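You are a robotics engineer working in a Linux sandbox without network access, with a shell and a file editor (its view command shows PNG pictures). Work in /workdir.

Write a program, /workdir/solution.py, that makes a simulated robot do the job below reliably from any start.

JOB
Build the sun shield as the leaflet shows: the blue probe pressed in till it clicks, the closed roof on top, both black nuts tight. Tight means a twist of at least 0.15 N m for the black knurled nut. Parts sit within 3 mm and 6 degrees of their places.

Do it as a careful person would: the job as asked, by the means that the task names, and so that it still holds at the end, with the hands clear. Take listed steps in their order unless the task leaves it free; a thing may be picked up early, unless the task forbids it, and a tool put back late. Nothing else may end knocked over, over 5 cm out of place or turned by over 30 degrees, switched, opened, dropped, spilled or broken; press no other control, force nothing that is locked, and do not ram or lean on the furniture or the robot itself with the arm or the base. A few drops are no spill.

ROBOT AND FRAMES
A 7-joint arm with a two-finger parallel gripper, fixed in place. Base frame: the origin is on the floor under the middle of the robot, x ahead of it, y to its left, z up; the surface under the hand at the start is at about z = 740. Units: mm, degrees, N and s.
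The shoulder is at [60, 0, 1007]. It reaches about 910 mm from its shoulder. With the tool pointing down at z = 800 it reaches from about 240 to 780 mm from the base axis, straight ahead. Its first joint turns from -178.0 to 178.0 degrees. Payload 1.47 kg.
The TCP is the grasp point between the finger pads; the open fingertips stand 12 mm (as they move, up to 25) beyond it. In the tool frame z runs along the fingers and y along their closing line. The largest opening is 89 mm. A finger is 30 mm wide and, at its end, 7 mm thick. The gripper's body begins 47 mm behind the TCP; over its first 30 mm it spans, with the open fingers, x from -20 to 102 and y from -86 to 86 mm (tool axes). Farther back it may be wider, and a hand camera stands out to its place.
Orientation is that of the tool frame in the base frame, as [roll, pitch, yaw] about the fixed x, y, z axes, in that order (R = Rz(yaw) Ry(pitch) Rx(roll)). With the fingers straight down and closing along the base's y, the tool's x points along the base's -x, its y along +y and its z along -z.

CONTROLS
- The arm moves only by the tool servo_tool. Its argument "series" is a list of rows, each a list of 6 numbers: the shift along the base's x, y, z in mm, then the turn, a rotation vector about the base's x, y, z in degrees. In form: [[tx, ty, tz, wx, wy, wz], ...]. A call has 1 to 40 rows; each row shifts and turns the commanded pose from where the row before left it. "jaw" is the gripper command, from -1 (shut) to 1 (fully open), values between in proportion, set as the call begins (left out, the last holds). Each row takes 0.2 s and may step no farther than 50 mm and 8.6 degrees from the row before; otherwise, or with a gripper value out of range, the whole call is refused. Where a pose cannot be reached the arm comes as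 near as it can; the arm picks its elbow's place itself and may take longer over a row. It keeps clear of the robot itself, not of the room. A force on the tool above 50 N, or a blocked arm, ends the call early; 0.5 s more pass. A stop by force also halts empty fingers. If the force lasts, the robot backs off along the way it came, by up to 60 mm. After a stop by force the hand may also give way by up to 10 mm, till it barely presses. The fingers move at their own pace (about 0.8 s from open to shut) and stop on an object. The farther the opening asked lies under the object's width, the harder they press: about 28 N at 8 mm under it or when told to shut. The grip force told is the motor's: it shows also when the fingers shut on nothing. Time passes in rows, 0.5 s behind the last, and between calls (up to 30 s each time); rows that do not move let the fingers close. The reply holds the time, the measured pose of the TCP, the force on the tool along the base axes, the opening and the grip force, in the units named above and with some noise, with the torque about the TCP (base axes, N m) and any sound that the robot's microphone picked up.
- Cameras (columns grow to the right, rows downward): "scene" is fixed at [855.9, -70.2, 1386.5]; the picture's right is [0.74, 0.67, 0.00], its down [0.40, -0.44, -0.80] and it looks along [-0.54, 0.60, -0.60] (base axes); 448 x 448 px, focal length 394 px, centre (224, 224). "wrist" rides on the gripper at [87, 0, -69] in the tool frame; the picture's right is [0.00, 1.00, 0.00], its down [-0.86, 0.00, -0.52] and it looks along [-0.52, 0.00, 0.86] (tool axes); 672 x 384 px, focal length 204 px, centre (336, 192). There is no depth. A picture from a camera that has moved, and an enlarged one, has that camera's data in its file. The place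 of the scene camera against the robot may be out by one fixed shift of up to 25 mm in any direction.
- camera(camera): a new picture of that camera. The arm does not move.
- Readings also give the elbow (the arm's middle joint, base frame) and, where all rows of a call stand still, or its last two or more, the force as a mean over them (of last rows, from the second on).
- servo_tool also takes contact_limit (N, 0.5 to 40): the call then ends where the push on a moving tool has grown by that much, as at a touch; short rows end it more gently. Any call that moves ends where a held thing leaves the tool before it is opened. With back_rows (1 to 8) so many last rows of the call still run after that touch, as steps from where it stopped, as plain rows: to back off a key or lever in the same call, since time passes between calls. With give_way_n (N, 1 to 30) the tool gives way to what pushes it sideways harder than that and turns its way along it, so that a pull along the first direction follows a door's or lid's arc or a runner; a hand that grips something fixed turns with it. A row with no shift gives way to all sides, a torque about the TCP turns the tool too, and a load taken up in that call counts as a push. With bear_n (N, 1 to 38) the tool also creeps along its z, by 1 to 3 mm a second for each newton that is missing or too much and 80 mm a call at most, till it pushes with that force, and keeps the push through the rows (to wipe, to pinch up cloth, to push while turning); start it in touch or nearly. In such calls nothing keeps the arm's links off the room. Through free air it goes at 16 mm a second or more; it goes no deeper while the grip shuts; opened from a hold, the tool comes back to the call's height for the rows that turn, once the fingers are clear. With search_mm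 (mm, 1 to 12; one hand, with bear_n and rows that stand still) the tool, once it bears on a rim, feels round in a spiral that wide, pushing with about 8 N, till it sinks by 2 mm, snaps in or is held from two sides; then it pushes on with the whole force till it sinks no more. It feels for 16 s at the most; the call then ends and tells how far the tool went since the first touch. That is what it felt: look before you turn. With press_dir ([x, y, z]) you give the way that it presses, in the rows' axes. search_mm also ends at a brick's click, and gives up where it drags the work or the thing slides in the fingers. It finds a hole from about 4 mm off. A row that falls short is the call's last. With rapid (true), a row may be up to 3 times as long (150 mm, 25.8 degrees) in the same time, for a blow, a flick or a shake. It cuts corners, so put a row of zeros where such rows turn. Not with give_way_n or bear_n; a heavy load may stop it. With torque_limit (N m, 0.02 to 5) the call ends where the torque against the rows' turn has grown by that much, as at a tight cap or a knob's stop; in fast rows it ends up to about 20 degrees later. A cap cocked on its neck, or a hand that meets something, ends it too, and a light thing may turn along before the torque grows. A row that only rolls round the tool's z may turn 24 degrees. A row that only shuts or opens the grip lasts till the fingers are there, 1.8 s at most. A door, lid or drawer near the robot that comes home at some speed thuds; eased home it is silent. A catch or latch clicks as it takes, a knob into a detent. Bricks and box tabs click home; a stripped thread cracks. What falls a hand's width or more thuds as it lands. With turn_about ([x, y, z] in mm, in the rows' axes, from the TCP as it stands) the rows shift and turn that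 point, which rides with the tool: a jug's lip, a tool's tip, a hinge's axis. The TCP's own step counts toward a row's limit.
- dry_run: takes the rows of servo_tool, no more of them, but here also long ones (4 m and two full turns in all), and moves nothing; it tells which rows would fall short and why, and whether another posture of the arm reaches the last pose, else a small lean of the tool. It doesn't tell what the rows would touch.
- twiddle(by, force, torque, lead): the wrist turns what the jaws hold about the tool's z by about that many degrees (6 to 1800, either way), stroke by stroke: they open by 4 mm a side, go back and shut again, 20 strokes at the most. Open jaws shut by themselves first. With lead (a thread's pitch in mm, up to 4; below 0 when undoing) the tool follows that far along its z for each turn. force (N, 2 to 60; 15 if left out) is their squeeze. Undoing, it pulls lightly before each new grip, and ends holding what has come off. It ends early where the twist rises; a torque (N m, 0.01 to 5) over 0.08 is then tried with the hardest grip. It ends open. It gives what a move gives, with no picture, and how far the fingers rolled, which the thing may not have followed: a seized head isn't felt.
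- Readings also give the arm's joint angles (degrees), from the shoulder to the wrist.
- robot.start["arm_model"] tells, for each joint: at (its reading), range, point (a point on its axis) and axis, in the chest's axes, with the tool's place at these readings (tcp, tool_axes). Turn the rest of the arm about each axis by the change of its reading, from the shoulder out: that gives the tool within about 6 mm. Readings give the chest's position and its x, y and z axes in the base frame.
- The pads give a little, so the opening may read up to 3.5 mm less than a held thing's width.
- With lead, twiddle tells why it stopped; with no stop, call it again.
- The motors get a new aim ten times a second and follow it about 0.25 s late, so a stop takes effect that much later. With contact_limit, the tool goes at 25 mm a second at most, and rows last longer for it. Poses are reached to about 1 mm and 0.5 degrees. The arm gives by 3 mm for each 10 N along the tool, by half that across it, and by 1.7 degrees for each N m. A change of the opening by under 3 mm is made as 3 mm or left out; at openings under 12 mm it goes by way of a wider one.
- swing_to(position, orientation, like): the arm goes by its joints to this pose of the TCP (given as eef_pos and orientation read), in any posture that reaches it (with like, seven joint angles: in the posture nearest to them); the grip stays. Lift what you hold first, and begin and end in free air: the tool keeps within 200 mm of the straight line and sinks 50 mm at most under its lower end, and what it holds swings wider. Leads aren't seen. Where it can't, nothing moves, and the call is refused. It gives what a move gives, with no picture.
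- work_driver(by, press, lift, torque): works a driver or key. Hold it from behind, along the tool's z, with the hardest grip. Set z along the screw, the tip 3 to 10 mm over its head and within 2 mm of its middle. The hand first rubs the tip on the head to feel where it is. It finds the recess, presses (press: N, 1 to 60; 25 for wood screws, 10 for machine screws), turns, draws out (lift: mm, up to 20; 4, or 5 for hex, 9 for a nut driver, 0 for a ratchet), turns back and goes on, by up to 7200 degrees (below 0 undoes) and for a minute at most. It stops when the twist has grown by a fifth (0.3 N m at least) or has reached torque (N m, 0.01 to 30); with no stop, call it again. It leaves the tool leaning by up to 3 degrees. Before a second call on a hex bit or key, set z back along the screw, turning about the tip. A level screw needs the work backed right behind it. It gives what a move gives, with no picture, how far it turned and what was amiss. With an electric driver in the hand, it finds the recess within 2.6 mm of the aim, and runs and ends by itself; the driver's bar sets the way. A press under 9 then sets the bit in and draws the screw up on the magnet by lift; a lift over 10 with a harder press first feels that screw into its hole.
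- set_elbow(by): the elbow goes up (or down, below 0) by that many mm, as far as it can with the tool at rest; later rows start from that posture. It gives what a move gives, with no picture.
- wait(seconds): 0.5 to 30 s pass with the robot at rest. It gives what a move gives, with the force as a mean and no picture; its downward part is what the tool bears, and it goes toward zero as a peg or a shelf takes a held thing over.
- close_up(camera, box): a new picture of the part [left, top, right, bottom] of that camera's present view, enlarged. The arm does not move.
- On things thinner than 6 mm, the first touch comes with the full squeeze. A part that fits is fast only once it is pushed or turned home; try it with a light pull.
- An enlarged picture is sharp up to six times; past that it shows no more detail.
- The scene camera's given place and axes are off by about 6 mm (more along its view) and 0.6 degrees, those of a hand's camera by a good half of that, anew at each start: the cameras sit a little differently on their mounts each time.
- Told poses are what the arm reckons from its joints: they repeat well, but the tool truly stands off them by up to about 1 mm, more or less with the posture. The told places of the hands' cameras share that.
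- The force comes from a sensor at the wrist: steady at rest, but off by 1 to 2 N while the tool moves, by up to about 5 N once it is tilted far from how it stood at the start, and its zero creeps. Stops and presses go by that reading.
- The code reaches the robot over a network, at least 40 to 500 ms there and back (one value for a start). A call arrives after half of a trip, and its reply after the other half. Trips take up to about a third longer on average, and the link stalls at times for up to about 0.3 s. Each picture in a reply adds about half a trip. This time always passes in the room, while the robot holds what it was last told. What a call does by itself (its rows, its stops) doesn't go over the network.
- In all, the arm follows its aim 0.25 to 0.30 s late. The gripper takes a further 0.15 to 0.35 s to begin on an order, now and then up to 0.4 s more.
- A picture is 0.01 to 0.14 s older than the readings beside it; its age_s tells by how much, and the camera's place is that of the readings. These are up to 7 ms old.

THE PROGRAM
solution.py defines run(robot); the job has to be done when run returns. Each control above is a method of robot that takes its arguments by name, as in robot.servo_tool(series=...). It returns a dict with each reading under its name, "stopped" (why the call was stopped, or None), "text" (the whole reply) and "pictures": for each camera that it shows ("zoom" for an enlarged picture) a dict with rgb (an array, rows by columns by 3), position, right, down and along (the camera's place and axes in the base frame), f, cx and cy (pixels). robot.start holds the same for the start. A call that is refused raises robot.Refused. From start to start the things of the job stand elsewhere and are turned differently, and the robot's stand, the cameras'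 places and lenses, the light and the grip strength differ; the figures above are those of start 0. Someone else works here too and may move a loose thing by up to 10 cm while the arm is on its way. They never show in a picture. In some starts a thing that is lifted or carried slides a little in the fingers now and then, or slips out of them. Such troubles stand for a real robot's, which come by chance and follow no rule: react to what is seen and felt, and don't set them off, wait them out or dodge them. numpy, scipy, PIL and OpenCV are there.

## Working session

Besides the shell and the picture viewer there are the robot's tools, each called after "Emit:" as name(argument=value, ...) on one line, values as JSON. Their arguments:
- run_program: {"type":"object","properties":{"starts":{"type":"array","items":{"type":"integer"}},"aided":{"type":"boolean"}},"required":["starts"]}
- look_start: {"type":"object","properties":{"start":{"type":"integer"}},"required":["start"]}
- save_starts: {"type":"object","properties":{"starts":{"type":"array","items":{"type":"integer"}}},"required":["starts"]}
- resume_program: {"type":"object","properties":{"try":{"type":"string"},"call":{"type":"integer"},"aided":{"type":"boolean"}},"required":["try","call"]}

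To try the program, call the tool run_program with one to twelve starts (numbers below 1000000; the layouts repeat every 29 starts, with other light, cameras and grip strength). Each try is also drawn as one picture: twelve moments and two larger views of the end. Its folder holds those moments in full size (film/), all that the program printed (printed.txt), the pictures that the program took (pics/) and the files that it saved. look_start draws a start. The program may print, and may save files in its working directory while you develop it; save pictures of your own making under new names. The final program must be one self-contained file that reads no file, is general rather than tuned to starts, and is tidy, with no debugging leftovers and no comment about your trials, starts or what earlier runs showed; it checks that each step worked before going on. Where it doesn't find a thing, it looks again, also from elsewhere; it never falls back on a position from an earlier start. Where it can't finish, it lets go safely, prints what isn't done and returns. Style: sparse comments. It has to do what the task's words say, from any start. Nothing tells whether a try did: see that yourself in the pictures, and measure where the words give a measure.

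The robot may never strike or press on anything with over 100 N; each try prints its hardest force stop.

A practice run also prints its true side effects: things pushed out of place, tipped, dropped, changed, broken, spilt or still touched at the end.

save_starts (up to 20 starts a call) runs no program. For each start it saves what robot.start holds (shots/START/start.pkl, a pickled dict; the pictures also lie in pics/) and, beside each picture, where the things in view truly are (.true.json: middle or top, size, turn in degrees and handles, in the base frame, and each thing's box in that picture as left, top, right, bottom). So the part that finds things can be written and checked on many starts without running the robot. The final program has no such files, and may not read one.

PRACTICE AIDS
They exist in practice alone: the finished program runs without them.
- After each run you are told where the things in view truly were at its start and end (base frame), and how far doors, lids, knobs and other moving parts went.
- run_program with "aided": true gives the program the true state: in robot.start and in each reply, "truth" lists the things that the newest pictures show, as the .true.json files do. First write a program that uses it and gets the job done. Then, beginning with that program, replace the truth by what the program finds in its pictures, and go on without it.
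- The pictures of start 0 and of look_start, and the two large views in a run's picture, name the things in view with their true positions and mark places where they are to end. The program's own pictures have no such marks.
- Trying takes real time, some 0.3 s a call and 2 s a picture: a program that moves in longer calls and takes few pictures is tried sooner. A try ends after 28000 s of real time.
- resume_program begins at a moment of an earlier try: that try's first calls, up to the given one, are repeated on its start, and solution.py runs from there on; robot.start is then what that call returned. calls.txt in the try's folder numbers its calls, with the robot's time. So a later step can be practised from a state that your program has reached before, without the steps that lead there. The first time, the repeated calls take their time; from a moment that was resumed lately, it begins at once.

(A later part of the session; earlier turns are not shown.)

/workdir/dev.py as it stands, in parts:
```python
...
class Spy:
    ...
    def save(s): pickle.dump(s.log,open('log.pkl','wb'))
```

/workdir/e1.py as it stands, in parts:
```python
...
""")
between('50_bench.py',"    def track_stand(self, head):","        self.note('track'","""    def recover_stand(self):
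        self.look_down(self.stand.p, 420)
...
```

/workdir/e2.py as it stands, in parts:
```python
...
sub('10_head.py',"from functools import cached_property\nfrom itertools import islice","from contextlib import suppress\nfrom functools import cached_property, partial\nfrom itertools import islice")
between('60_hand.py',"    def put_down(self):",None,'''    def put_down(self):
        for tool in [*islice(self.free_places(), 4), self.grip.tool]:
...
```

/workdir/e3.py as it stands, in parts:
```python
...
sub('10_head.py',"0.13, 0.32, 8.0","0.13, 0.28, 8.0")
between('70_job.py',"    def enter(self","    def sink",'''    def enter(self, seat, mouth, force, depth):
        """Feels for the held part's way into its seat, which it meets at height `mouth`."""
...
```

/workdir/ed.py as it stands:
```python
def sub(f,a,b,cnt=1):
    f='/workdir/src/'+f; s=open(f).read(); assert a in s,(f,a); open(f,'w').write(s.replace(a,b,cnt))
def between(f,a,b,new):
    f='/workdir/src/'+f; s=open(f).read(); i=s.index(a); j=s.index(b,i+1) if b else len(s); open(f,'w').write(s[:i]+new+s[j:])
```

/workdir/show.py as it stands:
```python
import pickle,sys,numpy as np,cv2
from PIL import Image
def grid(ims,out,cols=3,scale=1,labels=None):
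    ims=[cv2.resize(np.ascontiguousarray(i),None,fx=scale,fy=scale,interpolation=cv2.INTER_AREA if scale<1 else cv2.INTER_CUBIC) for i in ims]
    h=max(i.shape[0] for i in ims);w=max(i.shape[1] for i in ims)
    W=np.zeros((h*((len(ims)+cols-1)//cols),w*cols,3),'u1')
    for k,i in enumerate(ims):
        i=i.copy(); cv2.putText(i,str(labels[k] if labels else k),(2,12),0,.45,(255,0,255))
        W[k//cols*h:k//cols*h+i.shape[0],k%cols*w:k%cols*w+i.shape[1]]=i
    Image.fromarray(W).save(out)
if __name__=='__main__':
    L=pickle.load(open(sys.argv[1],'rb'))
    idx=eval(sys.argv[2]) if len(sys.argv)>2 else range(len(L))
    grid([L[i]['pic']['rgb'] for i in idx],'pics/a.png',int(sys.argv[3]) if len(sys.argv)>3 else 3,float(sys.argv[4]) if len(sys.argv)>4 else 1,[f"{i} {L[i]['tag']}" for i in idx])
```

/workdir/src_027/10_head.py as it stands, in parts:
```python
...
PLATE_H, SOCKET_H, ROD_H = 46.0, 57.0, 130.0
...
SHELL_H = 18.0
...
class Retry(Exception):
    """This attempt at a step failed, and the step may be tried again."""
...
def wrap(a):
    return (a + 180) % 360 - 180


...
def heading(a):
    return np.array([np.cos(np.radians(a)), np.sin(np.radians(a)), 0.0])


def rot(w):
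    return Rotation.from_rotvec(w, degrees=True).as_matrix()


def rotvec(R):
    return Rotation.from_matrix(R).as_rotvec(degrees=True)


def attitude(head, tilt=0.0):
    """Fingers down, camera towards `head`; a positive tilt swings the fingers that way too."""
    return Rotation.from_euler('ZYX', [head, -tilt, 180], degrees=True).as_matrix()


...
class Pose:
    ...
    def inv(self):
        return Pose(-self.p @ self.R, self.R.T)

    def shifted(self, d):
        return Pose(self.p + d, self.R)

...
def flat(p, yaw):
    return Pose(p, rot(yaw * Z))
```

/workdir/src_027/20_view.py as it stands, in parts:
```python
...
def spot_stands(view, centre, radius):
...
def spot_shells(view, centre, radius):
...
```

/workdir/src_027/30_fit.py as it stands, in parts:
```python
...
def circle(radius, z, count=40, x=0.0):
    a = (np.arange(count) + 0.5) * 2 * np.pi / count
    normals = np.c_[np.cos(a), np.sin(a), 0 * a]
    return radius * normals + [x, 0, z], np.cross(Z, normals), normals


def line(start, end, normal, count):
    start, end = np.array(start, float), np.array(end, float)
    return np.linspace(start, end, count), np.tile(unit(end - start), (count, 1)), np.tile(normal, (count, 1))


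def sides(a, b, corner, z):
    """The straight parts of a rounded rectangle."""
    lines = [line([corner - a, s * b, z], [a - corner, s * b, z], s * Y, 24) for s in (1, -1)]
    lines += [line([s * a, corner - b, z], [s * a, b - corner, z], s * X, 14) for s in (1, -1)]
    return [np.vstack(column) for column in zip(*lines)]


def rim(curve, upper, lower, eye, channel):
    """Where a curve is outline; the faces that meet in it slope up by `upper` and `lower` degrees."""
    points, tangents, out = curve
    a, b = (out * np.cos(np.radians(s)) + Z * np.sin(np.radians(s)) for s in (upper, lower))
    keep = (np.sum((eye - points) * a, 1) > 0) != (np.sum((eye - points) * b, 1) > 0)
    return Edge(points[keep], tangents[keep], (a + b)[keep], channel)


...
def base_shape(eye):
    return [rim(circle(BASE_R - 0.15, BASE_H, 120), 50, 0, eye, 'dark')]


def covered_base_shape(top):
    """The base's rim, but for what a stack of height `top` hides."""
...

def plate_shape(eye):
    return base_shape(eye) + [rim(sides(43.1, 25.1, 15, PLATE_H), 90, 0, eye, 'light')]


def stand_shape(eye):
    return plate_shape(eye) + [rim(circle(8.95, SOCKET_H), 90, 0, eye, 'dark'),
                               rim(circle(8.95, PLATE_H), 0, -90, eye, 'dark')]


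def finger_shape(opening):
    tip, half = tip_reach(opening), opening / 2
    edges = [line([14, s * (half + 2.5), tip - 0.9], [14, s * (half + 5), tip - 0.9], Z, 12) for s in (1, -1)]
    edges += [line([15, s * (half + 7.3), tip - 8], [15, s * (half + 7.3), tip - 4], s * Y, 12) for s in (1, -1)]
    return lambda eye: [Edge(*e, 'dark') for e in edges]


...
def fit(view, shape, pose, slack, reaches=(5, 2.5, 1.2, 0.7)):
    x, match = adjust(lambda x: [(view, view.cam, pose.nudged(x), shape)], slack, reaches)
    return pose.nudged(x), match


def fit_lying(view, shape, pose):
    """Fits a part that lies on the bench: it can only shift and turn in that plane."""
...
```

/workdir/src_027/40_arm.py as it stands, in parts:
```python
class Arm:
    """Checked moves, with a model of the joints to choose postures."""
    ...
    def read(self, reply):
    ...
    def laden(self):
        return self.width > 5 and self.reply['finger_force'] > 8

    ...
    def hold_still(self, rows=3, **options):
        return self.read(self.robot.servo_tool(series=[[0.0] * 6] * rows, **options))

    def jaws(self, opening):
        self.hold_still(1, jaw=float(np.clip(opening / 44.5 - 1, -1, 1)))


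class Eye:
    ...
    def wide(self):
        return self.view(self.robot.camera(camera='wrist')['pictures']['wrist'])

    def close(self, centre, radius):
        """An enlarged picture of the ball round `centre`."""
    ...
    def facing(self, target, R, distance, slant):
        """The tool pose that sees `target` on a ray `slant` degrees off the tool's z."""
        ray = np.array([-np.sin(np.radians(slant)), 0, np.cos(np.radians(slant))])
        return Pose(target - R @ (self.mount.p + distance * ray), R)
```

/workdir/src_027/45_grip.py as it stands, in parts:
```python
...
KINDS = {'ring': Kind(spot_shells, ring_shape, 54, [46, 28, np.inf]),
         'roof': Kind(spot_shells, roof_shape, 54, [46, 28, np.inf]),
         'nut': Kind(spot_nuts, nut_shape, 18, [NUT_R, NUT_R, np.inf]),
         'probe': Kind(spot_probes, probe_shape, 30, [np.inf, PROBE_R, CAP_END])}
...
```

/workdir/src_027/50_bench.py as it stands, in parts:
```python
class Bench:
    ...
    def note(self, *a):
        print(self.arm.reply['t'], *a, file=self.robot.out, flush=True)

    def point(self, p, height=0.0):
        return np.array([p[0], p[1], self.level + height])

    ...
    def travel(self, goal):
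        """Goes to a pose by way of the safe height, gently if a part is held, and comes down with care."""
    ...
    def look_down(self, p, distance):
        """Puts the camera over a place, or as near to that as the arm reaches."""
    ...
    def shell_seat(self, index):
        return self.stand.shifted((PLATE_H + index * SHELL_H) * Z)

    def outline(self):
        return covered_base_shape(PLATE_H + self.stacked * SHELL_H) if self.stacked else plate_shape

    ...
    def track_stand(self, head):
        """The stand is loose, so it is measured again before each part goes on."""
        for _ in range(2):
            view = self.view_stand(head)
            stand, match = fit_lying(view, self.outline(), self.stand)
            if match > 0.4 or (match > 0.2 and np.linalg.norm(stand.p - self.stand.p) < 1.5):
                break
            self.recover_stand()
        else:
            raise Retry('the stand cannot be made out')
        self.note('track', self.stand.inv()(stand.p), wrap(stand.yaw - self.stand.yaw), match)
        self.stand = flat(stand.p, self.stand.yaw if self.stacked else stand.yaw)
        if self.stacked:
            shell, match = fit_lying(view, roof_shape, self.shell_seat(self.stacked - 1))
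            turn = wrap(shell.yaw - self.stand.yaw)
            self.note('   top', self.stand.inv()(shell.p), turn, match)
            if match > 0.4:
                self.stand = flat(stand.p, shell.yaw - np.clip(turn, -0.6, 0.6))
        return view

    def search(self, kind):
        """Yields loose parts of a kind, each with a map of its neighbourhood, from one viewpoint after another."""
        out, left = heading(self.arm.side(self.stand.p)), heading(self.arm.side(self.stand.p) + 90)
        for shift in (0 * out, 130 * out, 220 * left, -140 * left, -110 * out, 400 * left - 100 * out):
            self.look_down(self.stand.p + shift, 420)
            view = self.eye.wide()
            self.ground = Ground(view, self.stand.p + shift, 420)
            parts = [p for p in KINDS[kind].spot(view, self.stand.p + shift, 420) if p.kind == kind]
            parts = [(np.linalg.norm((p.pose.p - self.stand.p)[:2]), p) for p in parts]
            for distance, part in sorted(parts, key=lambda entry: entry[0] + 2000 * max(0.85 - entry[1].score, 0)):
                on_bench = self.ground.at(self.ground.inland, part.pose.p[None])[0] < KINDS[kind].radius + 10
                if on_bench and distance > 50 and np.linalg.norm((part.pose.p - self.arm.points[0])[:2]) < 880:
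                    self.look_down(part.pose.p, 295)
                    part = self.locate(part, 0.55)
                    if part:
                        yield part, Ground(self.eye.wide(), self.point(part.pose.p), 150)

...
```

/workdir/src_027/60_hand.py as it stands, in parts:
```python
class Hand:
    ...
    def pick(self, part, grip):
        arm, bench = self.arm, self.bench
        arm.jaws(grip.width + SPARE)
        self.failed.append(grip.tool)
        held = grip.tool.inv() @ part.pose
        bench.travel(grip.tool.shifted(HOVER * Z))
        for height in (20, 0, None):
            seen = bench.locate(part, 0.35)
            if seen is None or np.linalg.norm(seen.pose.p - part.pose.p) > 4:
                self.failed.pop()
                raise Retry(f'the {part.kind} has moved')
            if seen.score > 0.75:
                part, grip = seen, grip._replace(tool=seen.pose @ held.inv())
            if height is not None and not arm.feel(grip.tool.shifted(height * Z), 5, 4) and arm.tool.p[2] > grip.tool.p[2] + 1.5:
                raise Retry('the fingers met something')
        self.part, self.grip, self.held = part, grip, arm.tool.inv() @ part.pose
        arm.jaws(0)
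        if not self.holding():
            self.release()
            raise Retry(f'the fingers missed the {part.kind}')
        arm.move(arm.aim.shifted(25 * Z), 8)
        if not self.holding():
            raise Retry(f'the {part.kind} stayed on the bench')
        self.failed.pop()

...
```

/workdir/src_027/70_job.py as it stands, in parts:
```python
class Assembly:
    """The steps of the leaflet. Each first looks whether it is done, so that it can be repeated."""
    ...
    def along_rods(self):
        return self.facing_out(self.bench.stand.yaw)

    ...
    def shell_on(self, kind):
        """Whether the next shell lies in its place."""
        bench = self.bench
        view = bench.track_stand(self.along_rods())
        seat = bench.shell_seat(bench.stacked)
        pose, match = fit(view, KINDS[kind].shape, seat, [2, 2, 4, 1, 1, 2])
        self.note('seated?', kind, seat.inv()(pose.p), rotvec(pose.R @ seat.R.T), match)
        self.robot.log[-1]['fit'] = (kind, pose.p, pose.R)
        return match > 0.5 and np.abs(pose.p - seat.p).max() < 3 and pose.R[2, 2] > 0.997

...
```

Emit:
run_program(starts=[95,96,97], aided=true)

```text
start 95: the program ran to its end; ended at 1184 s after 575 calls; force stops 0; side effects: none; picture: runs/028_start95/film.png
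truly, at the start (base frame, mm): white louvre ring middle [283.0, 480.0, 749.0], turned -78.0 degrees; white louvre ring middle [584.0, 545.0, 749.0], turned 169.0 degrees; white louvre ring middle [331.0, 658.0, 749.0], turned 89.0 degrees; white shield roof middle [541.0, 407.0, 749.0], turned 157.0 degrees; blue air probe middle [644.0, 403.0, 747.0], turned -71.0 degrees; black knurled nut middle [552.0, 633.0, 747.0], turned -87.0 degrees; black knurled nut middle [561.0, 302.0, 747.0], turned 7.0 degrees; wooden probe holder middle [468.0, 331.0, 747.0], turned -45.0 degrees; shield stand middle [454.0, 494.0, 805.0], turned -45.0 degrees
truly, at the end (base frame, mm): white louvre ring middle [453.0, 493.0, 795.0], turned 135.0 degrees; white louvre ring middle [453.0, 493.0, 831.0], turned 135.0 degrees; white louvre ring middle [454.0, 493.0, 813.0], turned 135.0 degrees; white shield roof middle [454.0, 493.0, 849.0], turned 135.0 degrees; black knurled nut middle [475.0, 472.0, 865.0], turned -151.0 degrees; black knurled nut middle [433.0, 514.0, 865.0], turned -11.0 degrees; shield stand middle [454.0, 493.0, 805.0], turned -45.0 degrees; wooden probe holder middle [468.0, 331.0, 747.0], turned -45.0 degrees; shield leaflet middle [688.0, 747.0, 873.0], turned -41.0 degrees; scrap tray middle [364.0, 824.0, 754.0], turned -45.0 degrees
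   after [453.01 493.92 740.96] -44.90302935626367
the probe corrupt [-65.99 -55.06   0.  ] -7.431906365549256 true [453.01 493.92 740.96] -44.90302935626367
Trouble with the probe: the probe is not home.
   after [452.84 494.19 740.96] -45.04746707988802
the first ring corrupt [20.74 36.45  0.  ] 11.005271954859438 true [452.84 494.19 740.96] -45.04746707988802
   after [452.86 493.91 740.96] -44.889566907125854
the second ring corrupt [28.62  1.95  0.  ] 0.3300030744739786 true [452.86 493.91 740.96] -44.889566907125854
   after [452.72 493.95 740.96] -45.000000000000014
the third ring corrupt [-38.4   -9.24   0.  ] 19.349433709184147 true [452.72 493.95 740.96] -45.000000000000014
   after [452.87 494.09 740.96] -45.00000000000003
the roof corrupt [-6.06 22.64  0.  ] 13.788037200636673 true [452.87 494.09 740.96] -45.00000000000003
   after [452.78 493.98 740.96] -45.00000000000001
the first nut corrupt [-18.63  32.56   0.  ] -3.617783999256801 true [452.78 493.98 740.96] -45.00000000000001
   after [453.53 493.53 740.96] -45.12680582318359
the second nut corrupt [  6.31 -13.21   0.  ] 17.577055916429295 true [453.53 493.53 740.96] -45.12680582318359
   after [452.71 493.65 740.96] -45.23481541414261
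The sun shield is built.

start 96: the program ran to its end; ended at 1975 s after 1470 calls; force stops 0; side effects: none; picture: runs/028_start96/film.png
truly, at the start (base frame, mm): white louvre ring middle [193.0, 586.0, 749.0], turned 62.0 degrees; white louvre ring middle [348.0, 640.0, 749.0], turned 42.0 degrees; white louvre ring middle [529.0, 475.0, 749.0], turned 29.0 degrees; white shield roof middle [308.0, 373.0, 749.0], turned 84.0 degrees; blue air probe middle [463.0, 573.0, 747.0], turned 3.0 degrees; black knurled nut middle [444.0, 306.0, 747.0], turned -36.0 degrees; black knurled nut middle [489.0, 393.0, 747.0], turned -43.0 degrees; wooden probe holder middle [397.0, 331.0, 747.0], turned -45.0 degrees
truly, at the end (base frame, mm): white louvre ring middle [390.0, 488.0, 831.0], turned 122.0 degrees; white louvre ring middle [390.0, 487.0, 813.0], turned 122.0 degrees; white louvre ring middle [390.0, 487.0, 795.0], turned 122.0 degrees; white shield roof middle [390.0, 488.0, 849.0], turned 122.0 degrees; black knurled nut middle [471.0, 389.0, 747.0], turned 45.0 degrees; black knurled nut middle [396.0, 472.0, 861.0], turned 27.0 degrees; wooden probe holder middle [397.0, 331.0, 747.0], turned -45.0 degrees; shield stand middle [390.0, 487.0, 805.0], turned -58.0 degrees; shield leaflet middle [634.0, 755.0, 873.0], turned -44.0 degrees
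   after [383.68 495.27 741.46] -44.97762131948339
the probe corrupt [-19.7   20.29   0.  ] -7.444727317963984 true [383.68 495.27 741.46] -44.97762131948339
   after [383.89 495.28 741.46] -44.898549863483936
the first ring corrupt [20.4   7.23  0.  ] 2.1880962558872525 true [383.89 495.28 741.46] -44.898549863483936
   after [384.11 495.41 741.46] -46.71110586602532
the second ring corrupt [-43.46  53.25   0.  ] 0.27227265173627657 true [384.11 495.41 741.46] -46.71110586602532
   after [383.82 495.52 741.46] -45.0
the third ring corrupt [-17.17 -10.87   0.  ] -10.747576900112021 true [383.82 495.52 741.46] -45.0
   after [383.92 495.37 741.46] -45.00000000000001
the roof corrupt [-40.64 -61.77   0.  ] -10.441675907828001 true [383.92 495.37 741.46] -45.00000000000001
   after [383.77 495.41 741.46] -45.00000000000003
the first nut corrupt [-6.06 14.28  0.  ] -18.417737566358483 true [383.77 495.41 741.46] -45.00000000000003
Trouble with the first nut: the nut is not on its rod.
Trouble with the first nut: the nut did not find its way in.
Trouble with the first nut: the nut is out of sight.
Trouble with the first nut: the nut did not find its way in.
Trouble with the first nut: the nut did not find its way in.
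Trouble with the first nut: the nut did not find its way in.
Trouble with the first nut: the nut did not find its way in.
Trouble with the first nut: the nut did not find its way in.
Stopped, as too many attempts failed. Not done: the first nut, the second nut.

start 97: the program ran to its end; ended at 1012 s after 519 calls; force stops 0; side effects: none; picture: runs/028_start97/film.png
truly, at the start (base frame, mm): white louvre ring middle [203.0, 457.0, 749.0], turned 141.0 degrees; white louvre ring middle [244.0, 309.0, 749.0], turned 92.0 degrees; white louvre ring middle [340.0, 551.0, 749.0], turned -131.0 degrees; white shield roof middle [449.0, 480.0, 749.0], turned 126.0 degrees; blue air probe middle [447.0, 260.0, 747.0], turned 140.0 degrees; black knurled nut middle [509.0, 318.0, 747.0], turned -101.0 degrees; black knurled nut middle [460.0, 338.0, 747.0], turned 143.0 degrees; wooden probe holder middle [362.0, 225.0, 747.0], turned -45.0 degrees; shield stand middle [348.0, 387.0, 805.0], turned -45.0 degrees
truly, at the end (base frame, mm): white louvre ring middle [347.0, 389.0, 813.0], turned 135.0 degrees; white louvre ring middle [348.0, 388.0, 795.0], turned -46.0 degrees; white louvre ring middle [347.0, 389.0, 831.0], turned -45.0 degrees; white shield roof middle [347.0, 389.0, 849.0], turned 135.0 degrees; black knurled nut middle [326.0, 409.0, 865.0], turned -130.0 degrees; black knurled nut middle [368.0, 367.0, 865.0], turned 95.0 degrees; shield stand middle [347.0, 388.0, 805.0], turned -45.0 degrees; wooden probe holder middle [362.0, 225.0, 747.0], turned -45.0 degrees; scrap tray middle [258.0, 718.0, 754.0], turned -45.0 degrees; shield leaflet middle [616.0, 665.0, 873.0], turned -45.0 degrees
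   after [347.89 387.96 740.59] -45.041495149785845
the probe corrupt [ 36.11 -16.05   0.  ] 22.249131946680443 true [347.89 387.96 740.59] -45.041495149785845
Trouble with the probe: the probe is not home.
   after [348.18 387.96 740.59] -45.020646826466034
the first ring corrupt [80.57 33.    0.  ] 19.564808502139776 true [348.18 387.96 740.59] -45.020646826466034
   after [348.06 388.08 740.59] -44.50056811852994
the second ring corrupt [-39.58 -40.99   0.  ] -16.093887216687463 true [348.06 388.08 740.59] -44.50056811852994
   after [347.97 388.25 740.59] -45.0
the third ring corrupt [-40.2  -36.28   0.  ] -5.0538287420373464 true [347.97 388.25 740.59] -45.0
   after [347.69 388.39 740.59] -45.00000000000001
the roof corrupt [-85.53  12.78   0.  ] -13.49799144688455 true [347.69 388.39 740.59] -45.00000000000001
   after [348.12 387.94 740.59] -45.0
the first nut corrupt [14.65  5.28  0.  ] -2.4690185264827136 true [348.12 387.94 740.59] -45.0
   after [348.33 387.29 740.59] -45.00000000000003
the second nut corrupt [12.13 -1.95  0.  ] 2.0289541434309832 true [348.33 387.29 740.59] -45.00000000000003
   after [347.08 388.33 740.59] -45.000000000000036
The sun shield is built.
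```

```bash
cd /workdir && grep -v "servo\|swing\|  pic\|twidd" runs/028_start96/trace.txt | awk '$1>430' | head -60 | cut -c1-200; echo; for s in 95 96 97; do echo == $s; grep -v "swing\|  pic\|twidd" runs/028_start$s/trace.txt | grep "probe gap\|pressed\|press_probe" | cut -c1-330|head -40; done
```

```text
432.4 sink [-0.13 -0.67 99.86] [-0.01 -0.24  0.24]
436.6 track [-0.14 -0.24  0.  ] 0.8403978271057895 0.9333333333333333
436.6    top [ 4.28 -2.36 82.  ] 0.1939925703493941 0.5681818181818182
436.6 seated? roof [-0.2  -0.04  0.77] [ 0.33 -0.21  0.05] 0.7803030303030303
440.3 track [15.57 -0.87  0.  ] -0.9891322873595527 0.7777777777777778
440.3    top [  0.72   0.38 100.  ] 8.061275362681158 0.23484848484848486
445.4 locate nut [489.99 395.07 741.46] [-0.92  0.7   0.  ] 1.0
445.4 grip nut 24 True 0 0.1 45.00000000000001
456.5 locate nut [490.03 394.83 741.46] [ 0.04 -0.24  0.  ] 1.0
458.9 locate nut [489.54 394.75 741.46] [-0.49 -0.07  0.  ] 0.98
461.0 locate nut [489.85 395.08 741.46] [0.32 0.32 0.  ] 0.87
470.9 check [ 0.02 -0.05  0.  ] 0.8888888888888888
472.4 held [ 0.12  0.05 27.64] [-1.36 -0.08  0.52 -0.07  0.04 -0.  ] 0.76 [-1.36 -0.08  0.52 -0.07  0.04  0.  ] 0.76
480.4 enter [0. 0. 0.] [ 30.5   -0.67 128.78] [0.23 0.2  0.13]
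481.3 held [-1.24 -0.03 28.17] [-0.12  0.01  0.1  -0.05 -0.09 -0.  ] 0.75 [-0.12  0.01  0.09 -0.05 -0.09  0.  ] 0.75
491.3 enter [0. 0. 0.] [ 29.43  -1.1  125.58] [-2.57 -0.3   0.23]
492.2 held [-1.36 -0.02 28.26] [ 0.03  0.01 -0.01 -0.04  0.04 -0.  ] 0.75 [ 0.04  0.01 -0.02 -0.04  0.05 -0.  ] 0.75
502.0 enter [-0.27 -0.75  0.  ] [ 29.8   -1.2  125.29] [0.13 0.2  1.23]
504.6 sink [ 29.71  -1.16 125.29] [-0.19 -0.09  0.49]
504.6 held [-1.33 -0.01 28.25] [ 0.04  0.   -0.03 -0.04  0.03 -0.  ] 0.75 [ 0.03  0.   -0.03 -0.04  0.03  0.  ] 0.75
509.1 track [0.01 0.08 0.  ] -0.0006784239756996158 0.8076923076923077
509.1    top [  0.22   0.92 100.  ] 10.533021765290016 0.20454545454545456
510.9 nut [ 29.24   0.12 117.18] [-0.08 -0.03  0.  ] 0.39
512.6 track [-0.21 -0.09  0.  ] -0.001837667841499524 0.8076923076923077
512.6    top [ -0.68   0.85 100.  ] 11.561382130105216 0.20454545454545456
514.4 nut [ 29.34   0.22 115.5 ] [-0.07 -0.04  0.  ] 0.46
516.8 track [ 0.08 -0.02  0.  ] 0.0005199139350793303 0.7962962962962963
516.8    top [ -0.59   1.35 100.  ] 10.598501197957546 0.2727272727272727
522.2 locate nut [445.04 307.44 741.46] [-0.79 -0.03  0.  ] 1.0
522.2 grip nut 24 True 12 14.1 135.0
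532.5 locate nut [444.39 307.08 741.46] [-0.65 -0.36  0.  ] 1.0
534.8 locate nut [444.12 307.29 741.46] [-0.27  0.21  0.  ] 1.0
537.0 locate nut [444.07 307.26 741.46] [-0.05 -0.03  0.  ] 1.0
548.7 check [0.3  0.07 0.  ] 0.7804878048780488
550.2 held [10.95 -0.28 28.39] [-1.39  0.24  0.57 -0.   -1.76  0.  ] 0.81 [-1.58  0.25  0.81 -0.02 -1.72  0.  ] 0.83
561.5 enter [0. 0. 0.] [ 30.28  -0.75 127.55] [-1.08 -0.23  0.82]
562.4 held [ 9.56 -0.04 28.96] [-0.2   0.01  0.56 -0.03  1.7   0.  ] 0.73 [-0.42  0.01  0.77 -0.04  1.65  0.  ] 0.74
572.1 enter [0. 0. 0.] [ 30.13  -1.1  127.14] [-0.88 -0.23  0.82]
573.0 held [ 9.36 -0.03 29.52] [-0.45 -0.   -0.19  0.   -2.9   0.  ] 0.58 [-1.23  0.01 -0.93 -0.02 -8.9   0.  ] 0.64
581.0 enter [0.  1.1 0. ] [ 30.09   0.58 129.14] [0.22 0.07 1.32]
581.9 held [ 8.12 -0.03 28.58] [ 1.15  0.01  0.98 -0.06  8.76  0.  ] 0.71 [ 0.81 -0.01  1.3  -0.06  8.56  0.  ] 0.73
592.1 enter [ 0.  -1.1  0. ] [ 30.19  -1.41 127.21] [-0.08  0.17  0.82]
593.0 held [ 9.28 -0.02 29.56] [-1.33  0.03 -1.04 -0.01 -9.5   0.  ] 0.54 [-1.3   0.01 -0.87 -0.01 -8.84  0.  ] 0.59
600.2 enter [1.1 0.  0. ] [ 31.72  -1.47 128.8 ] [-0.18 -0.13  0.72]
601.1 held [ 7.94  0.01 28.53] [ 0.95 -0.01  1.4  -0.04  9.31  0.  ] 0.71 [ 1.22 -0.01  1.15 -0.05  9.4   0.  ] 0.7
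610.7 enter [-1.1  0.   0. ] [ 29.32  -0.69 128.83] [-0.08  0.47  0.52]
611.6 held [ 8.89 -0.01 29.93] [-0.51 -0.02 -0.72 -0.   -5.41 -0.  ] 0.59 [-1.17  0.02 -1.01 -0.02 -9.03  0.  ] 0.59
620.0 enter [0.  0.  1.2] [ 29.75  -0.74 128.92] [0.22 0.17 0.82]
620.9 held [ 8.38 -0.03 29.2 ] [ 0.59  0.01  0.67 -0.03  5.77  0.  ] 0.7 [ 0.6   0.01  0.66 -0.03  5.77  0.  ] 0.7
629.4 enter [ 0.   0.  -1.2] [ 30.33  -0.58 128.97] [-0.08  0.37  1.02]
630.3 held [ 8.97 -0.02 29.87] [ 0.43  0.01 -0.36 -0.02  0.34  0.  ] 0.6 [ 0.24  0.02 -0.18 -0.03  0.27  0.  ] 0.6
641.3 enter [1.4 1.4 0. ] [ 31.31   0.39 129.3 ] [ 0.22 -0.13  0.32]
642.2 held [ 9.4  -0.01 29.51] [-0.38  0.05 -0.21 -0.04 -2.88  0.  ] 0.67 [-0.17  0.05 -0.34 -0.05 -2.38  0.  ] 0.69
652.0 enter [-1.4 -1.4  0. ] [ 28.74  -1.82 127.36] [-0.18 -0.03  0.72]
652.9 held [ 9.02  0.04 29.3 ] [ 0.07 -0.01  0.29 -0.02  1.5   0.  ] 0.73 [ 0.21 -0.01  0.16 -0.02  1.69  0.  ] 0.73
665.4 enter [ 1.4 -1.4  0. ] [ 31.07  -2.19 127.18] [-0.08  0.17  0.42]
666.3 held [ 9.09  0.02 29.58] [-0.45 -0.    0.3  -0.04 -0.25  0.  ] 0.64 [-0.61 -0.    0.39 -0.04 -0.71  0.  ] 0.65
677.4 enter [-1.4  1.4  0. ] [ 28.56   1.11 128.47] [-0.98  0.37  1.42]
695.5 put down [464.33 357.47 770.9 ] [ 1.27 -1.17  0.8 ]
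703.2 track [0.3  0.25 0.  ] 0.0020752158118853004 0.7962962962962963

== 95
85.3 pressed [ 0.25 -0.42 73.45] 0
97.7 probe gap 0 [-0.03 -0.11 57.  ] [-0.    0.   -3.6  -3.56 -0.1  -0.  ] 0.10344827586206896
97.7 probe gap 4 [-0.03 -0.11 57.  ] [-0.    0.   -0.01 -0.07 -0.79 -0.  ] 0.011494252873563218
97.7 probe gap 8 [-0.03 -0.11 57.  ] [-0.01  0.   -0.   -0.06 -0.86 -0.  ] 0.022727272727272728
103.0 probe gap 0 [ 0.22 -0.15 57.  ] [-0.    0.   -3.93 -3.75 -0.74 -0.  ] 0.07954545454545454
103.0 probe gap 4 [ 0.22 -0.15 57.  ] [-0.  0.  0. -0.  0. -0.] 0.0
103.0 probe gap 8 [ 0.22 -0.15 57.  ] [ 0.01  0.   -0.03 -0.06  1.75  0.  ] 0.011363636363636364
207.8 pressed [ 0.12  0.09 65.29] 1
219.9 probe gap 0 [ 0.37  0.16 57.  ] [ 0.09  0.    0.21  3.9   0.62 -0.  ] 0.7840909090909091
219.9 probe gap 4 [ 0.37  0.16 57.  ] [ 0.05  0.   -4.15  3.91  0.62 -0.  ] 0.7840909090909091
219.9 probe gap 8 [ 0.37  0.16 57.  ] [ 0.03  0.   -5.02  0.2   0.62 -0.  ] 0.5909090909090909
== 96
130.7 pressed [ 0.28 -0.17 73.11] 0
142.5 probe gap 0 [-0.16 -0.11 57.  ] [-0.42 -0.    4.38 -0.29 -3.33 -0.  ] 0.8181818181818182
142.5 probe gap 4 [-0.16 -0.11 57.  ] [-0.23 -0.    0.52 -0.41 -3.25 -0.  ] 0.8181818181818182
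142.5 probe gap 8 [-0.16 -0.11 57.  ] [-0.06  0.   -3.29 -0.58 -3.15 -0.  ] 0.8181818181818182
96 144.9 servo hold_still<jaws<press_probe {'jaw': -0.46} [424.9, 536.5, 949.9] [-179.8, -5.1, 45.0] F [-0.07, 0.02, 0.06] [0.02, -0.04, 0.01] w 23.6 0.1 [55 33  2 76 -2 66 12] 
98 152.2 servo feel<travel<press_probe {'contact_limit': 6} [384.1, 495.3, 851.4] [179.7, 0.1, 134.9] F [0.0, 0.3, 0.0] [-0.05, 0.0, 0.01] w 23.6 0.1 [ 54  30   3  96  -2  54 -77] 
99 153.6 servo hold_still<tare<press_probe  [384.1, 495.4, 851.8] [179.7, 0.1, 134.9] F [0.01, 0.21, 0.09] [-0.07, -0.01, 0.01] w 23.6 0.0 [ 54  30   3  96  -2  54 -77] 
100 155.1 servo hold_still<jaws<press_probe {'jaw': -1.0} [384.0, 495.2, 851.8] [179.8, 0.1, 134.9] F [-0.19, -0.01, 0.13] [-0.1, 0.04, 0.01] w 12.0 28.1 [ 54  30   3  96  -2  54 -77] 
101 156.6 servo press<press<press_probe  [384.0, 495.2, 851.8] [179.8, 0.1, 134.9] F [-1.09, -1.38, 3.26] [-0.14, 0.07, 0.01] w 12.0 28.1 [ 54  30   3  96  -2  54 -77] 
102 158.1 servo press<press<press_probe  [384.0, 495.3, 851.8] [179.8, 0.2, 134.9] F [-1.87, -2.59, 6.35] [-0.19, 0.12, 0.01] w 12.0 28.3 [ 54  30   3  96  -2  54 -77] 
103 159.6 servo press<press<press_probe  [383.9, 495.1, 851.4] [179.6, 0.1, 134.9] F [-1.95, -2.44, 8.36] [-0.18, 0.11, 0.01] w 12.0 28.2 [ 54  30   3  96  -2  54 -77] 
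104 161.1 servo press<press<press_probe  [384.3, 495.0, 850.9] [180.0, -0.3, 134.9] F [-1.52, -1.4, 10.08] [-0.12, 0.06, 0.01] w 12.0 27.5 [ 54  30   4  96  -2  54 -77] 
105 162.6 servo press<press<press_probe  [383.2, 495.0, 850.5] [179.3, 0.1, 134.9] F [-1.01, -1.4, 11.15] [-0.14, 0.02, 0.02] w 11.6 27.8 [ 54  30   3  96  -2  53 -76] 
106 164.1 servo press<press<press_probe  [383.0, 495.0, 850.1] [179.5, 0.2, 134.9] F [-1.17, -0.51, 13.33] [-0.02, 0.06, 0.01] w 11.6 28.0 [ 54  30   3  96  -2  54 -76] 
107 165.6 servo press<press<press_probe  [383.5, 494.9, 849.7] [179.9, -0.1, 134.9] F [-1.35, -0.81, 14.62] [-0.07, 0.04, 0.01] w 11.6 28.3 [ 54  30   4  96  -2  54 -77] 
108 167.1 servo press<press<press_probe  [383.5, 494.1, 846.1] [179.8, -0.2, 134.9] F [-0.73, 0.68, 12.64] [0.02, 0.01, 0.0] w 11.6 28.0 [ 54  30   4  96  -2  53 -77] ['heard: snap']
168.2 pressed [ 0.44 -0.77 79.74] 1
110 169.9 servo hold_still<jaws<press_probe {'jaw': -0.46} [384.1, 495.5, 846.0] [179.9, 0.2, 134.9] F [-0.87, -1.19, 0.46] [0.0, 0.01, 0.0] w 23.6 0.0 [ 54  30   4  96  -2  54 -76] 
178.1 probe gap 0 [-0.01  0.47 57.  ] [-0.18  0.   -0.3   0.22 -2.66  0.  ] 0.7386363636363636
178.1 probe gap 4 [-0.01  0.47 57.  ] [-0.04  0.   -4.22  0.1  -2.57  0.  ] 0.7386363636363636
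178.1 probe gap 8 [-0.01  0.47 57.  ] [ 0.08  0.   -8.05 -0.12 -2.44 -0.  ] 0.7386363636363636
== 97
119.8 pressed [ 0.71 -0.37 74.11] 0
130.0 probe gap 0 [-0.38  0.46 57.  ] [-0.    0.   -3.95 -3.8  -0.56 -0.  ] 0.11363636363636363
130.0 probe gap 4 [-0.38  0.46 57.  ] [ 0.    0.   -5.55 -5.26  0.22  0.  ] 0.06896551724137931
130.0 probe gap 8 [-0.38  0.46 57.  ] [ 0.   -0.    3.38  2.4   1.87 -0.  ] 0.045454545454545456
134.8 probe gap 0 [-0.29  0.08 57.  ] [ 0.01  0.   -3.86 -3.67  0.83  0.  ] 0.09090909090909091
134.8 probe gap 4 [-0.29  0.08 57.  ] [ 0.01  0.   -5.62 -5.19  0.78  0.  ] 0.07954545454545454
134.8 probe gap 8 [-0.29  0.08 57.  ] [ 0.   -0.    1.62  1.34  0.24 -0.  ] 0.056818181818181816
190.3 pressed [ 0.58 -0.42 66.4 ] 1
202.2 probe gap 0 [-0.36 -0.07 57.  ] [-0.21 -0.    0.31  1.61 -1.34  0.  ] 0.75
202.2 probe gap 4 [-0.36 -0.07 57.  ] [-0.13  0.   -3.8   1.56 -1.32  0.  ] 0.75
202.2 probe gap 8 [-0.36 -0.07 57.  ] [-0.07  0.   -7.79  1.38 -1.27  0.  ] 0.75
```

```bash
cd /workdir && cat ed.py devlib.py; for s in 87 90; do grep " track \|   top\|seated\|socket\| check " runs/027_start$s/trace.txt | cut -c1-120; echo; done
```

```text
def sub(f,a,b,cnt=1):
    f='/workdir/src/'+f; s=open(f).read(); assert a in s,(f,a); open(f,'w').write(s.replace(a,b,cnt))
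def between(f,a,b,new):
    f='/workdir/src/'+f; s=open(f).read(); i=s.index(a); j=s.index(b,i+1) if b else len(s); open(f,'w').write(s[:i]+new+s[j:])
import pickle,json,glob,sys
exec(''.join(open(f).read() for f in sorted(glob.glob('/workdir/src/[1-8]*.py'))))
from show import grid
np.set_printoptions(precision=2,suppress=True,linewidth=200)
def load(run): return pickle.load(open(f'/workdir/runs/{run}/log.pkl','rb'))
def mkview(l):
    tool=Eye.told(l['pic'])@Pose(*l['told']).inv()
    v=View(l['pic'],tool@Pose(*l['mount'])); v.tool=tool; return v
def overlay(v,pose,shape,im=None,col=(255,0,0),up=1):
    if im is None: im=cv2.resize(v.rgb.astype('u1'),None,fx=up,fy=up,interpolation=cv2.INTER_CUBIC)
    for e in shape(pose.inv()(v.cam.p)):
        if len(e.points):
            for q in (v.pixels(pose(e.points))+.5)*up-.5: cv2.circle(im,(int(q[0]*16),int(q[1]*16)),16,col,-1,cv2.LINE_AA,4)
    return im
27.6 track [-0.11  0.22  0.  ] -0.0251540993838546 0.9693877551020408
98.1 socket [ 0.13 -0.85  0.  ] 0.5330188679245284
128.9 track [ 0.06 -0.18  0.  ] -0.0574114407591253 0.9693877551020408
135.0 track [-0.26 -0.01  0.  ] 0.10321851577799634 0.9693877551020408
168.0 check [0.14 0.04 0.  ] 0.3157894736842105
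193.0 track [0.21 0.07 0.  ] -0.10352433407291528 0.9693877551020408
193.0 seated? ring [-2.94 -2.95 -6.72] [0.15 0.11 0.12] 0.2375
193.9 track [-0.11 -0.19  0.  ] 0.07175936588609488 0.9693877551020408
223.8 check [0.38 0.08 0.  ] 0.3660130718954248
248.4 track [-0.09 -0.1   0.  ] 1.1472801892591349 0.7346938775510204
248.4 seated? ring [-0.22  0.11  1.52] [ 0.15 -0.07 -1.38] 0.95
249.3 track [0.1  0.08 0.  ] 0.002959035529642051 1.0
249.3    top [-0.12 -0.04 46.  ] -1.2730807445095422 0.7878787878787878
280.1 check [0.01 0.31 0.  ] 0.5846153846153846
301.8 track [-0.02 -0.01  0.  ] -0.0022038260345595972 0.72
301.8    top [ 2.73 -0.43 46.  ] -0.06636472618225753 0.20454545454545456
301.8 seated? ring [ 0.   -0.09  1.08] [ 0.1   0.06 -0.07] 0.9375
302.8 track [-0.01  0.08  0.  ] 7.529841269615645e-05 1.0
302.8    top [-0.03  0.03 64.  ] -0.04978820516004134 0.9166666666666666
335.8 check [0.15 0.01 0.  ] 0.6290322580645161
354.8 track [ 0.27 -0.17  0.  ] -0.01017567269602182 0.9264705882352942
354.8    top [ 4.4  2.  64. ] -0.07780783308587047 0.5681818181818182
354.8 seated? ring [ 0.13 -0.39  1.43] [-0.09  0.05 -0.16] 0.90625
355.8 track [-0.33 -0.02  0.  ] 9.383196731960197e-05 1.0
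355.8    top [ 0.16 -0.31 82.  ] -0.1692999287075736 0.9015151515151515
385.6 check [-0.02  0.39  0.  ] 0.6842105263157895
404.7 track [0.2  0.12 0.  ] 0.0014345283334478154 0.9333333333333333
404.7    top [ 4.59 -2.85 82.  ] 0.698938959069693 0.45454545454545453
404.7 seated? roof [-0.21 -0.4   1.48] [-0.24  0.21 -0.3 ] 0.7575757575757576
407.8 track [0.13 0.46 0.  ] -0.00019802287761194748 0.9814814814814815
407.8    top [ -0.42  -0.52 100.  ] -0.27918239180050364 0.8712121212121212
432.6 check [ 0.1  -0.87  0.  ] 1.0
452.1 track [-0.01 -0.45  0.  ] -0.2103386636300968 1.0
452.1    top [ -0.8   -0.12 100.  ] -0.2713879219586772 0.6742424242424242
658.4 track [0.97 0.31 0.  ] 0.029325909336819223 1.0
658.4    top [ -0.77  -0.26 100.  ] -1.0719748071414017 0.7045454545454546
661.7 track [-0.32 -0.16  0.  ] -0.1533696648141074 1.0
661.7    top [ -0.8  -0.2 100. ] -0.5249564404832086 0.7121212121212122
688.2 check [-0.21  0.03  0.  ] 0.8108108108108109
707.2 track [-0.31  0.1   0.  ] -0.003916447397699585 1.0
707.2    top [ -1.05  -0.18 100.  ] -0.5860394941272489 0.4318181818181818
948.2 track [ 0.01 -0.3   0.  ] 0.0021626492680297815 1.0
948.2    top [ -0.94  -0.14 100.  ] -0.47600809267586897 0.5075757575757576

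27.4 track [0.02 0.07 0.  ] 0.0990437119452281 0.9795918367346939
62.2 socket [ 0.1  -1.41  0.  ] 0.5990566037735849
93.0 track [-0.09 -0.15  0.  ] -0.005843365843190895 0.9744897959183674
99.7 track [-0.17 -0.07  0.  ] -0.06502608133260424 0.9744897959183674
120.6 track [-0.1   0.14  0.  ] 0.010931283342699771 0.9693877551020408
120.6 seated? ring [ -2.57   2.7  -10.13] [ 0.46  0.01 -0.09] 0.28125
122.4 track [ 0.25 -0.08  0.  ] -0.019435415266627842 0.9744897959183674
155.2 check [-0.38 -0.15  0.  ] 0.40397350993377484
178.3 track [0.06 0.41 0.  ] 0.5144719143754912 0.7244897959183674
178.3 seated? ring [-0.25  0.44  1.01] [ 0.04 -0.12 -0.7 ] 0.90625
179.2 track [-0.01 -0.41  0.  ] -0.016980910711993147 1.0
179.2    top [-0.25  0.38 46.  ] -0.6842573011384729 0.9090909090909091
209.1 check [-0.24  0.08  0.  ] 0.671875
232.3 track [0.74 0.44 0.  ] 0.019239830566732508 0.7156862745098039
232.3    top [ 2.45 -0.06 46.  ] 0.7623401421505775 0.26515151515151514
232.3 seated? ring [-0.1  -0.    0.86] [ 0.14 -0.    0.25] 0.91875
233.3 track [-0.96 -0.24  0.  ] -0.014825731334724424 1.0
233.3    top [-0.09 -0.01 64.  ] 0.3654164670279272 0.9015151515151515
265.6 check [ 0.   -0.29  0.  ] 0.6666666666666666
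286.0 track [ 0.75 -0.1   0.  ] -0.006554716090050761 0.9411764705882353
286.0    top [-2.53 -1.54 64.  ] -2.599307050741402 0.2878787878787879
286.0 seated? ring [0.11 0.15 0.81] [ 0.12  0.02 -0.16] 0.93125
286.9 track [-0.7  0.2  0. ] 0.013876821848782583 1.0
286.9    top [ 0.06  0.11 82.  ] -0.23489402162164197 0.9318181818181818
319.7 check [ 0.04 -0.16  0.  ] 0.7321428571428571
340.7 track [ 0.39 -0.19  0.  ] -0.01063486923533219 0.9333333333333333
340.7    top [ 0.6 -2.1 82. ] 0.1891006941139608 0.5227272727272727
340.7 seated? roof [0.15 0.12 0.81] [ 0.11 -0.04  0.14] 0.7803030303030303
343.6 track [-0.26  0.26  0.  ] -0.0026918292210780237 1.0
343.6    top [ -0.07   0.04 100.  ] 0.1712893356198606 0.8863636363636364
375.2 check [-0.11  0.32  0.  ] 0.725
397.8 track [ 0.07 -0.27  0.  ] 0.0010545664139272048 1.0
397.8    top [ -0.17   0.29 100.  ] 0.21152665356513012 0.6515151515151515
624.4 track [0.56 0.48 0.  ] 0.009449878558228875 1.0
624.4    top [ -0.6    0.11 100.  ] 0.17988278136550662 0.7196969696969697
627.5 track [ 0.07 -0.27  0.  ] 0.0013284023409596557 1.0
627.5    top [ -0.56   0.08 100.  ] 0.13178048980904578 0.6818181818181818
655.7 check [-0.12 -0.48  0.  ] 0.8888888888888888
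677.3 track [-0.27 -0.47  0.  ] -0.0020980894371405157 1.0
677.3    top [ -0.49   0.16 100.  ] 0.07697602523302294 0.4772727272727273
908.2 track [-1.2  -0.38  0.  ] -0.010677664244553853 1.0
908.2    top [ -0.63   0.13 100.  ] -1.8261018429064961 0.49242424242424243
```

```bash
cd /workdir && python3 - <<'E'
from ed import *
sub('60_hand.py',"""        self.part, self.grip, self.held = part, grip, arm.tool.inv() @ part.pose
        arm.jaws(0)
""","""        # The fingers centre the part along their closing line.
        held.p[::2] = arm.tool.inv()(part.pose.p)[::2]
        self.part, self.grip, self.held = part, grip, held
        arm.jaws(0)
""")
between('30_fit.py','def plate_shape','def finger_shape','''def plate_shape(eye):
    return [rim(sides(43.1, 25.1, 15, PLATE_H), 90, 0, eye, 'light')]


def stand_shape(eye):
    socket = [rim(circle(8.95, SOCKET_H), 90, 0, eye, 'dark'), rim(circle(8.95, PLATE_H), 0, -90, eye, 'dark')]
    return base_shape(eye) + plate_shape(eye) + socket


''')
s=open('src/30_fit.py').read().rstrip('\n')
s+='''


def fit_turn(view, shape, pose):
    """Finds the heading of an oblong part whose place is known, trying the expected one first."""
    results = []
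    for turn in sorted(range(-80, 91, 10), key=abs):
        found, match = fit_lying(view, shape, flat(pose.p, pose.yaw + turn))
        results.append((match, found.yaw))
        if match > 0.45:
            break
    return max(results)[::-1]


'''
open('src/30_fit.py','w').write(s)
between('50_bench.py','    def outline','    def search','''    def fit_base(self, view, guess):
        return fit_lying(view, covered_base_shape(PLATE_H + self.stacked * SHELL_H), guess)

    def check_stand(self):
        stand, match = self.fit_base(self.eye.close(self.stand(30 * Z), 62), self.stand)
        self.note('check', self.stand.inv()(stand.p), match)
        if match < 0.2 or np.linalg.norm(stand.p - self.stand.p) > 3:
            raise Retry('the stand has moved')

    def recover_stand(self):
        self.look_down(self.stand.p, 420)
        view = self.eye.wide()
        guesses = list(spot_shells(view, self.shell_seat(self.stacked - 1).p, 160)) if self.stacked else []
        for guess in guesses + list(spot_stands(view, self.stand.p, 160)):
            stand = Pose(self.point(guess.pose.p), self.stand.R)
            stand, match = self.fit_base(self.eye.close(stand(30 * Z), 70), stand)
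            self.note('recover', stand.p, stand.yaw, match)
            if match > 0.3:
                self.stand = Pose(stand.p, self.stand.R)
                return
        raise Retry('the stand is out of sight')

    def view_stand(self, head):
        """Looks down on the loose stand, and follows it if it has shifted."""
        for _ in range(3):
            self.travel(self.eye.facing(self.stand.p, attitude(head, 4), 300, 4))
            view = self.eye.close(self.stand(60 * Z), 62)
            stand, match = self.fit_base(view, self.stand)
            shift = np.linalg.norm(stand.p - self.stand.p)
            self.note('track', self.stand.inv()(stand.p), match)
            if match < (0.2 if shift < 1.5 else 0.4):
                self.recover_stand()
                continue
            self.stand = Pose(stand.p, self.stand.R)
            if shift < 4:
                return view
        raise Retry('the stand cannot be made out')

    def track_stand(self, head):
        """Measures the stand again: its round base tells the place, and its top tells the heading."""
        shape, top, play = (roof_shape, self.shell_seat, 0.6) if self.stacked else (plate_shape, None, 0)
        view = self.view_stand(head)
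        yaw, match = fit_turn(view, shape, self.shell_seat(self.stacked - 1) if self.stacked else self.stand)
        self.note('   top', wrap(yaw - self.stand.yaw), match)
        if match < 0.3:
            raise Retry('the top of the stand cannot be made out')
        self.stand = flat(self.stand.p, yaw - np.clip(wrap(yaw - self.stand.yaw), -play, play))

''')
sub('50_bench.py',"""        shape, top, play = (roof_shape, self.shell_seat, 0.6) if self.stacked else (plate_shape, None, 0)
        view = self.view_stand(head)
        yaw, match = fit_turn(view, shape, self.shell_seat(self.stacked - 1) if self.stacked else self.stand)
""","""        view = self.view_stand(head)
        if self.stacked:
            shape, top, play = roof_shape, self.shell_seat(self.stacked - 1), 0.6
        else:
            shape, top, play = plate_shape, self.stand, 0
        yaw, match = fit_turn(view, shape, top)
""")
sub('70_job.py',"""        view = bench.track_stand(self.along_rods())
        seat = bench.shell_seat(bench.stacked)
        pose, match = fit(view, KINDS[kind].shape, seat, [2, 2, 4, 1, 1, 2])
""","""        view, shape = bench.view_stand(self.along_rods()), KINDS[kind].shape
        seat = bench.shell_seat(bench.stacked)
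        pose, match = fit(view, shape, flat(seat.p, fit_turn(view, shape, seat)[0]), [2, 2, 4, 1, 1, 2])
""")
E
grep -n "outline\|plate_shape" src/*.py
cat > exp_drop.py <<'E'
final_run=run
def run(robot):
    spy=Spy(robot); init=Assembly.__init__
    def hook(self,r): init(self,r); spy.job=self
    Assembly.__init__=hook
    rng=np.random.default_rng(int(abs(robot.start['eef_pos'][0])*10)+SEED)
    gl=Arm.glide; st={'n':0,'name':''}
    def glide(self,goal):
        if self.laden() and st['n']<2 and spy.job.hand.grip.ready and np.linalg.norm((goal.p-spy.job.bench.stand.p)[:2])<90:
            st['n']+=1
            t=rng.uniform(0.3,1.0); a=self.aim
            gl(self,Pose(a.p+t*(goal.p-a.p),rot(t*rotvec(goal.R@a.R.T))@a.R))
            kind=spy.job.hand.part.kind; where=(self.tool@spy.job.hand.held).p
            key={'ring':'ring','roof':'roof','nut':'nut','probe':'air probe'}[kind]
            self.jaws(self.width+10); spy.job.hand.held=None
            self.hold_still(5)
            spy.job.bench.look_down(where,420); spy.job.eye.wide()
            c=[x for x in spy.truth if key in x['name']]
            print('DROP',st['name'],'rel stand',spy.job.bench.stand.inv()(where).round(),'->',[(spy.job.bench.stand.inv()(x['centre']).round().tolist(),x['tilt']) for x in c],flush=True)
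            raise Retry('test drop')
        return gl(self,goal)
    Arm.glide=glide
    att=Assembly.attempt
    def attempt(self,name,step):
        st['n']=0; st['name']=name
        att(self,name,step)
    Assembly.attempt=attempt
    scr=Assembly.screw
    try: final_run(spy)
    finally:
        Assembly.__init__=init; Assembly.attempt=att; Arm.glide=gl; spy.save()
SEED=0
E
sh mk.sh exp_drop.py
```

```text
src/30_fit.py:25:    """Where a curve is outline; the faces that meet in it slope up by `upper` and `lower` degrees."""
src/30_fit.py:58:def plate_shape(eye):
src/30_fit.py:64:    return base_shape(eye) + plate_shape(eye) + socket
src/50_bench.py:179:            shape, top, play = plate_shape, self.stand, 0
```

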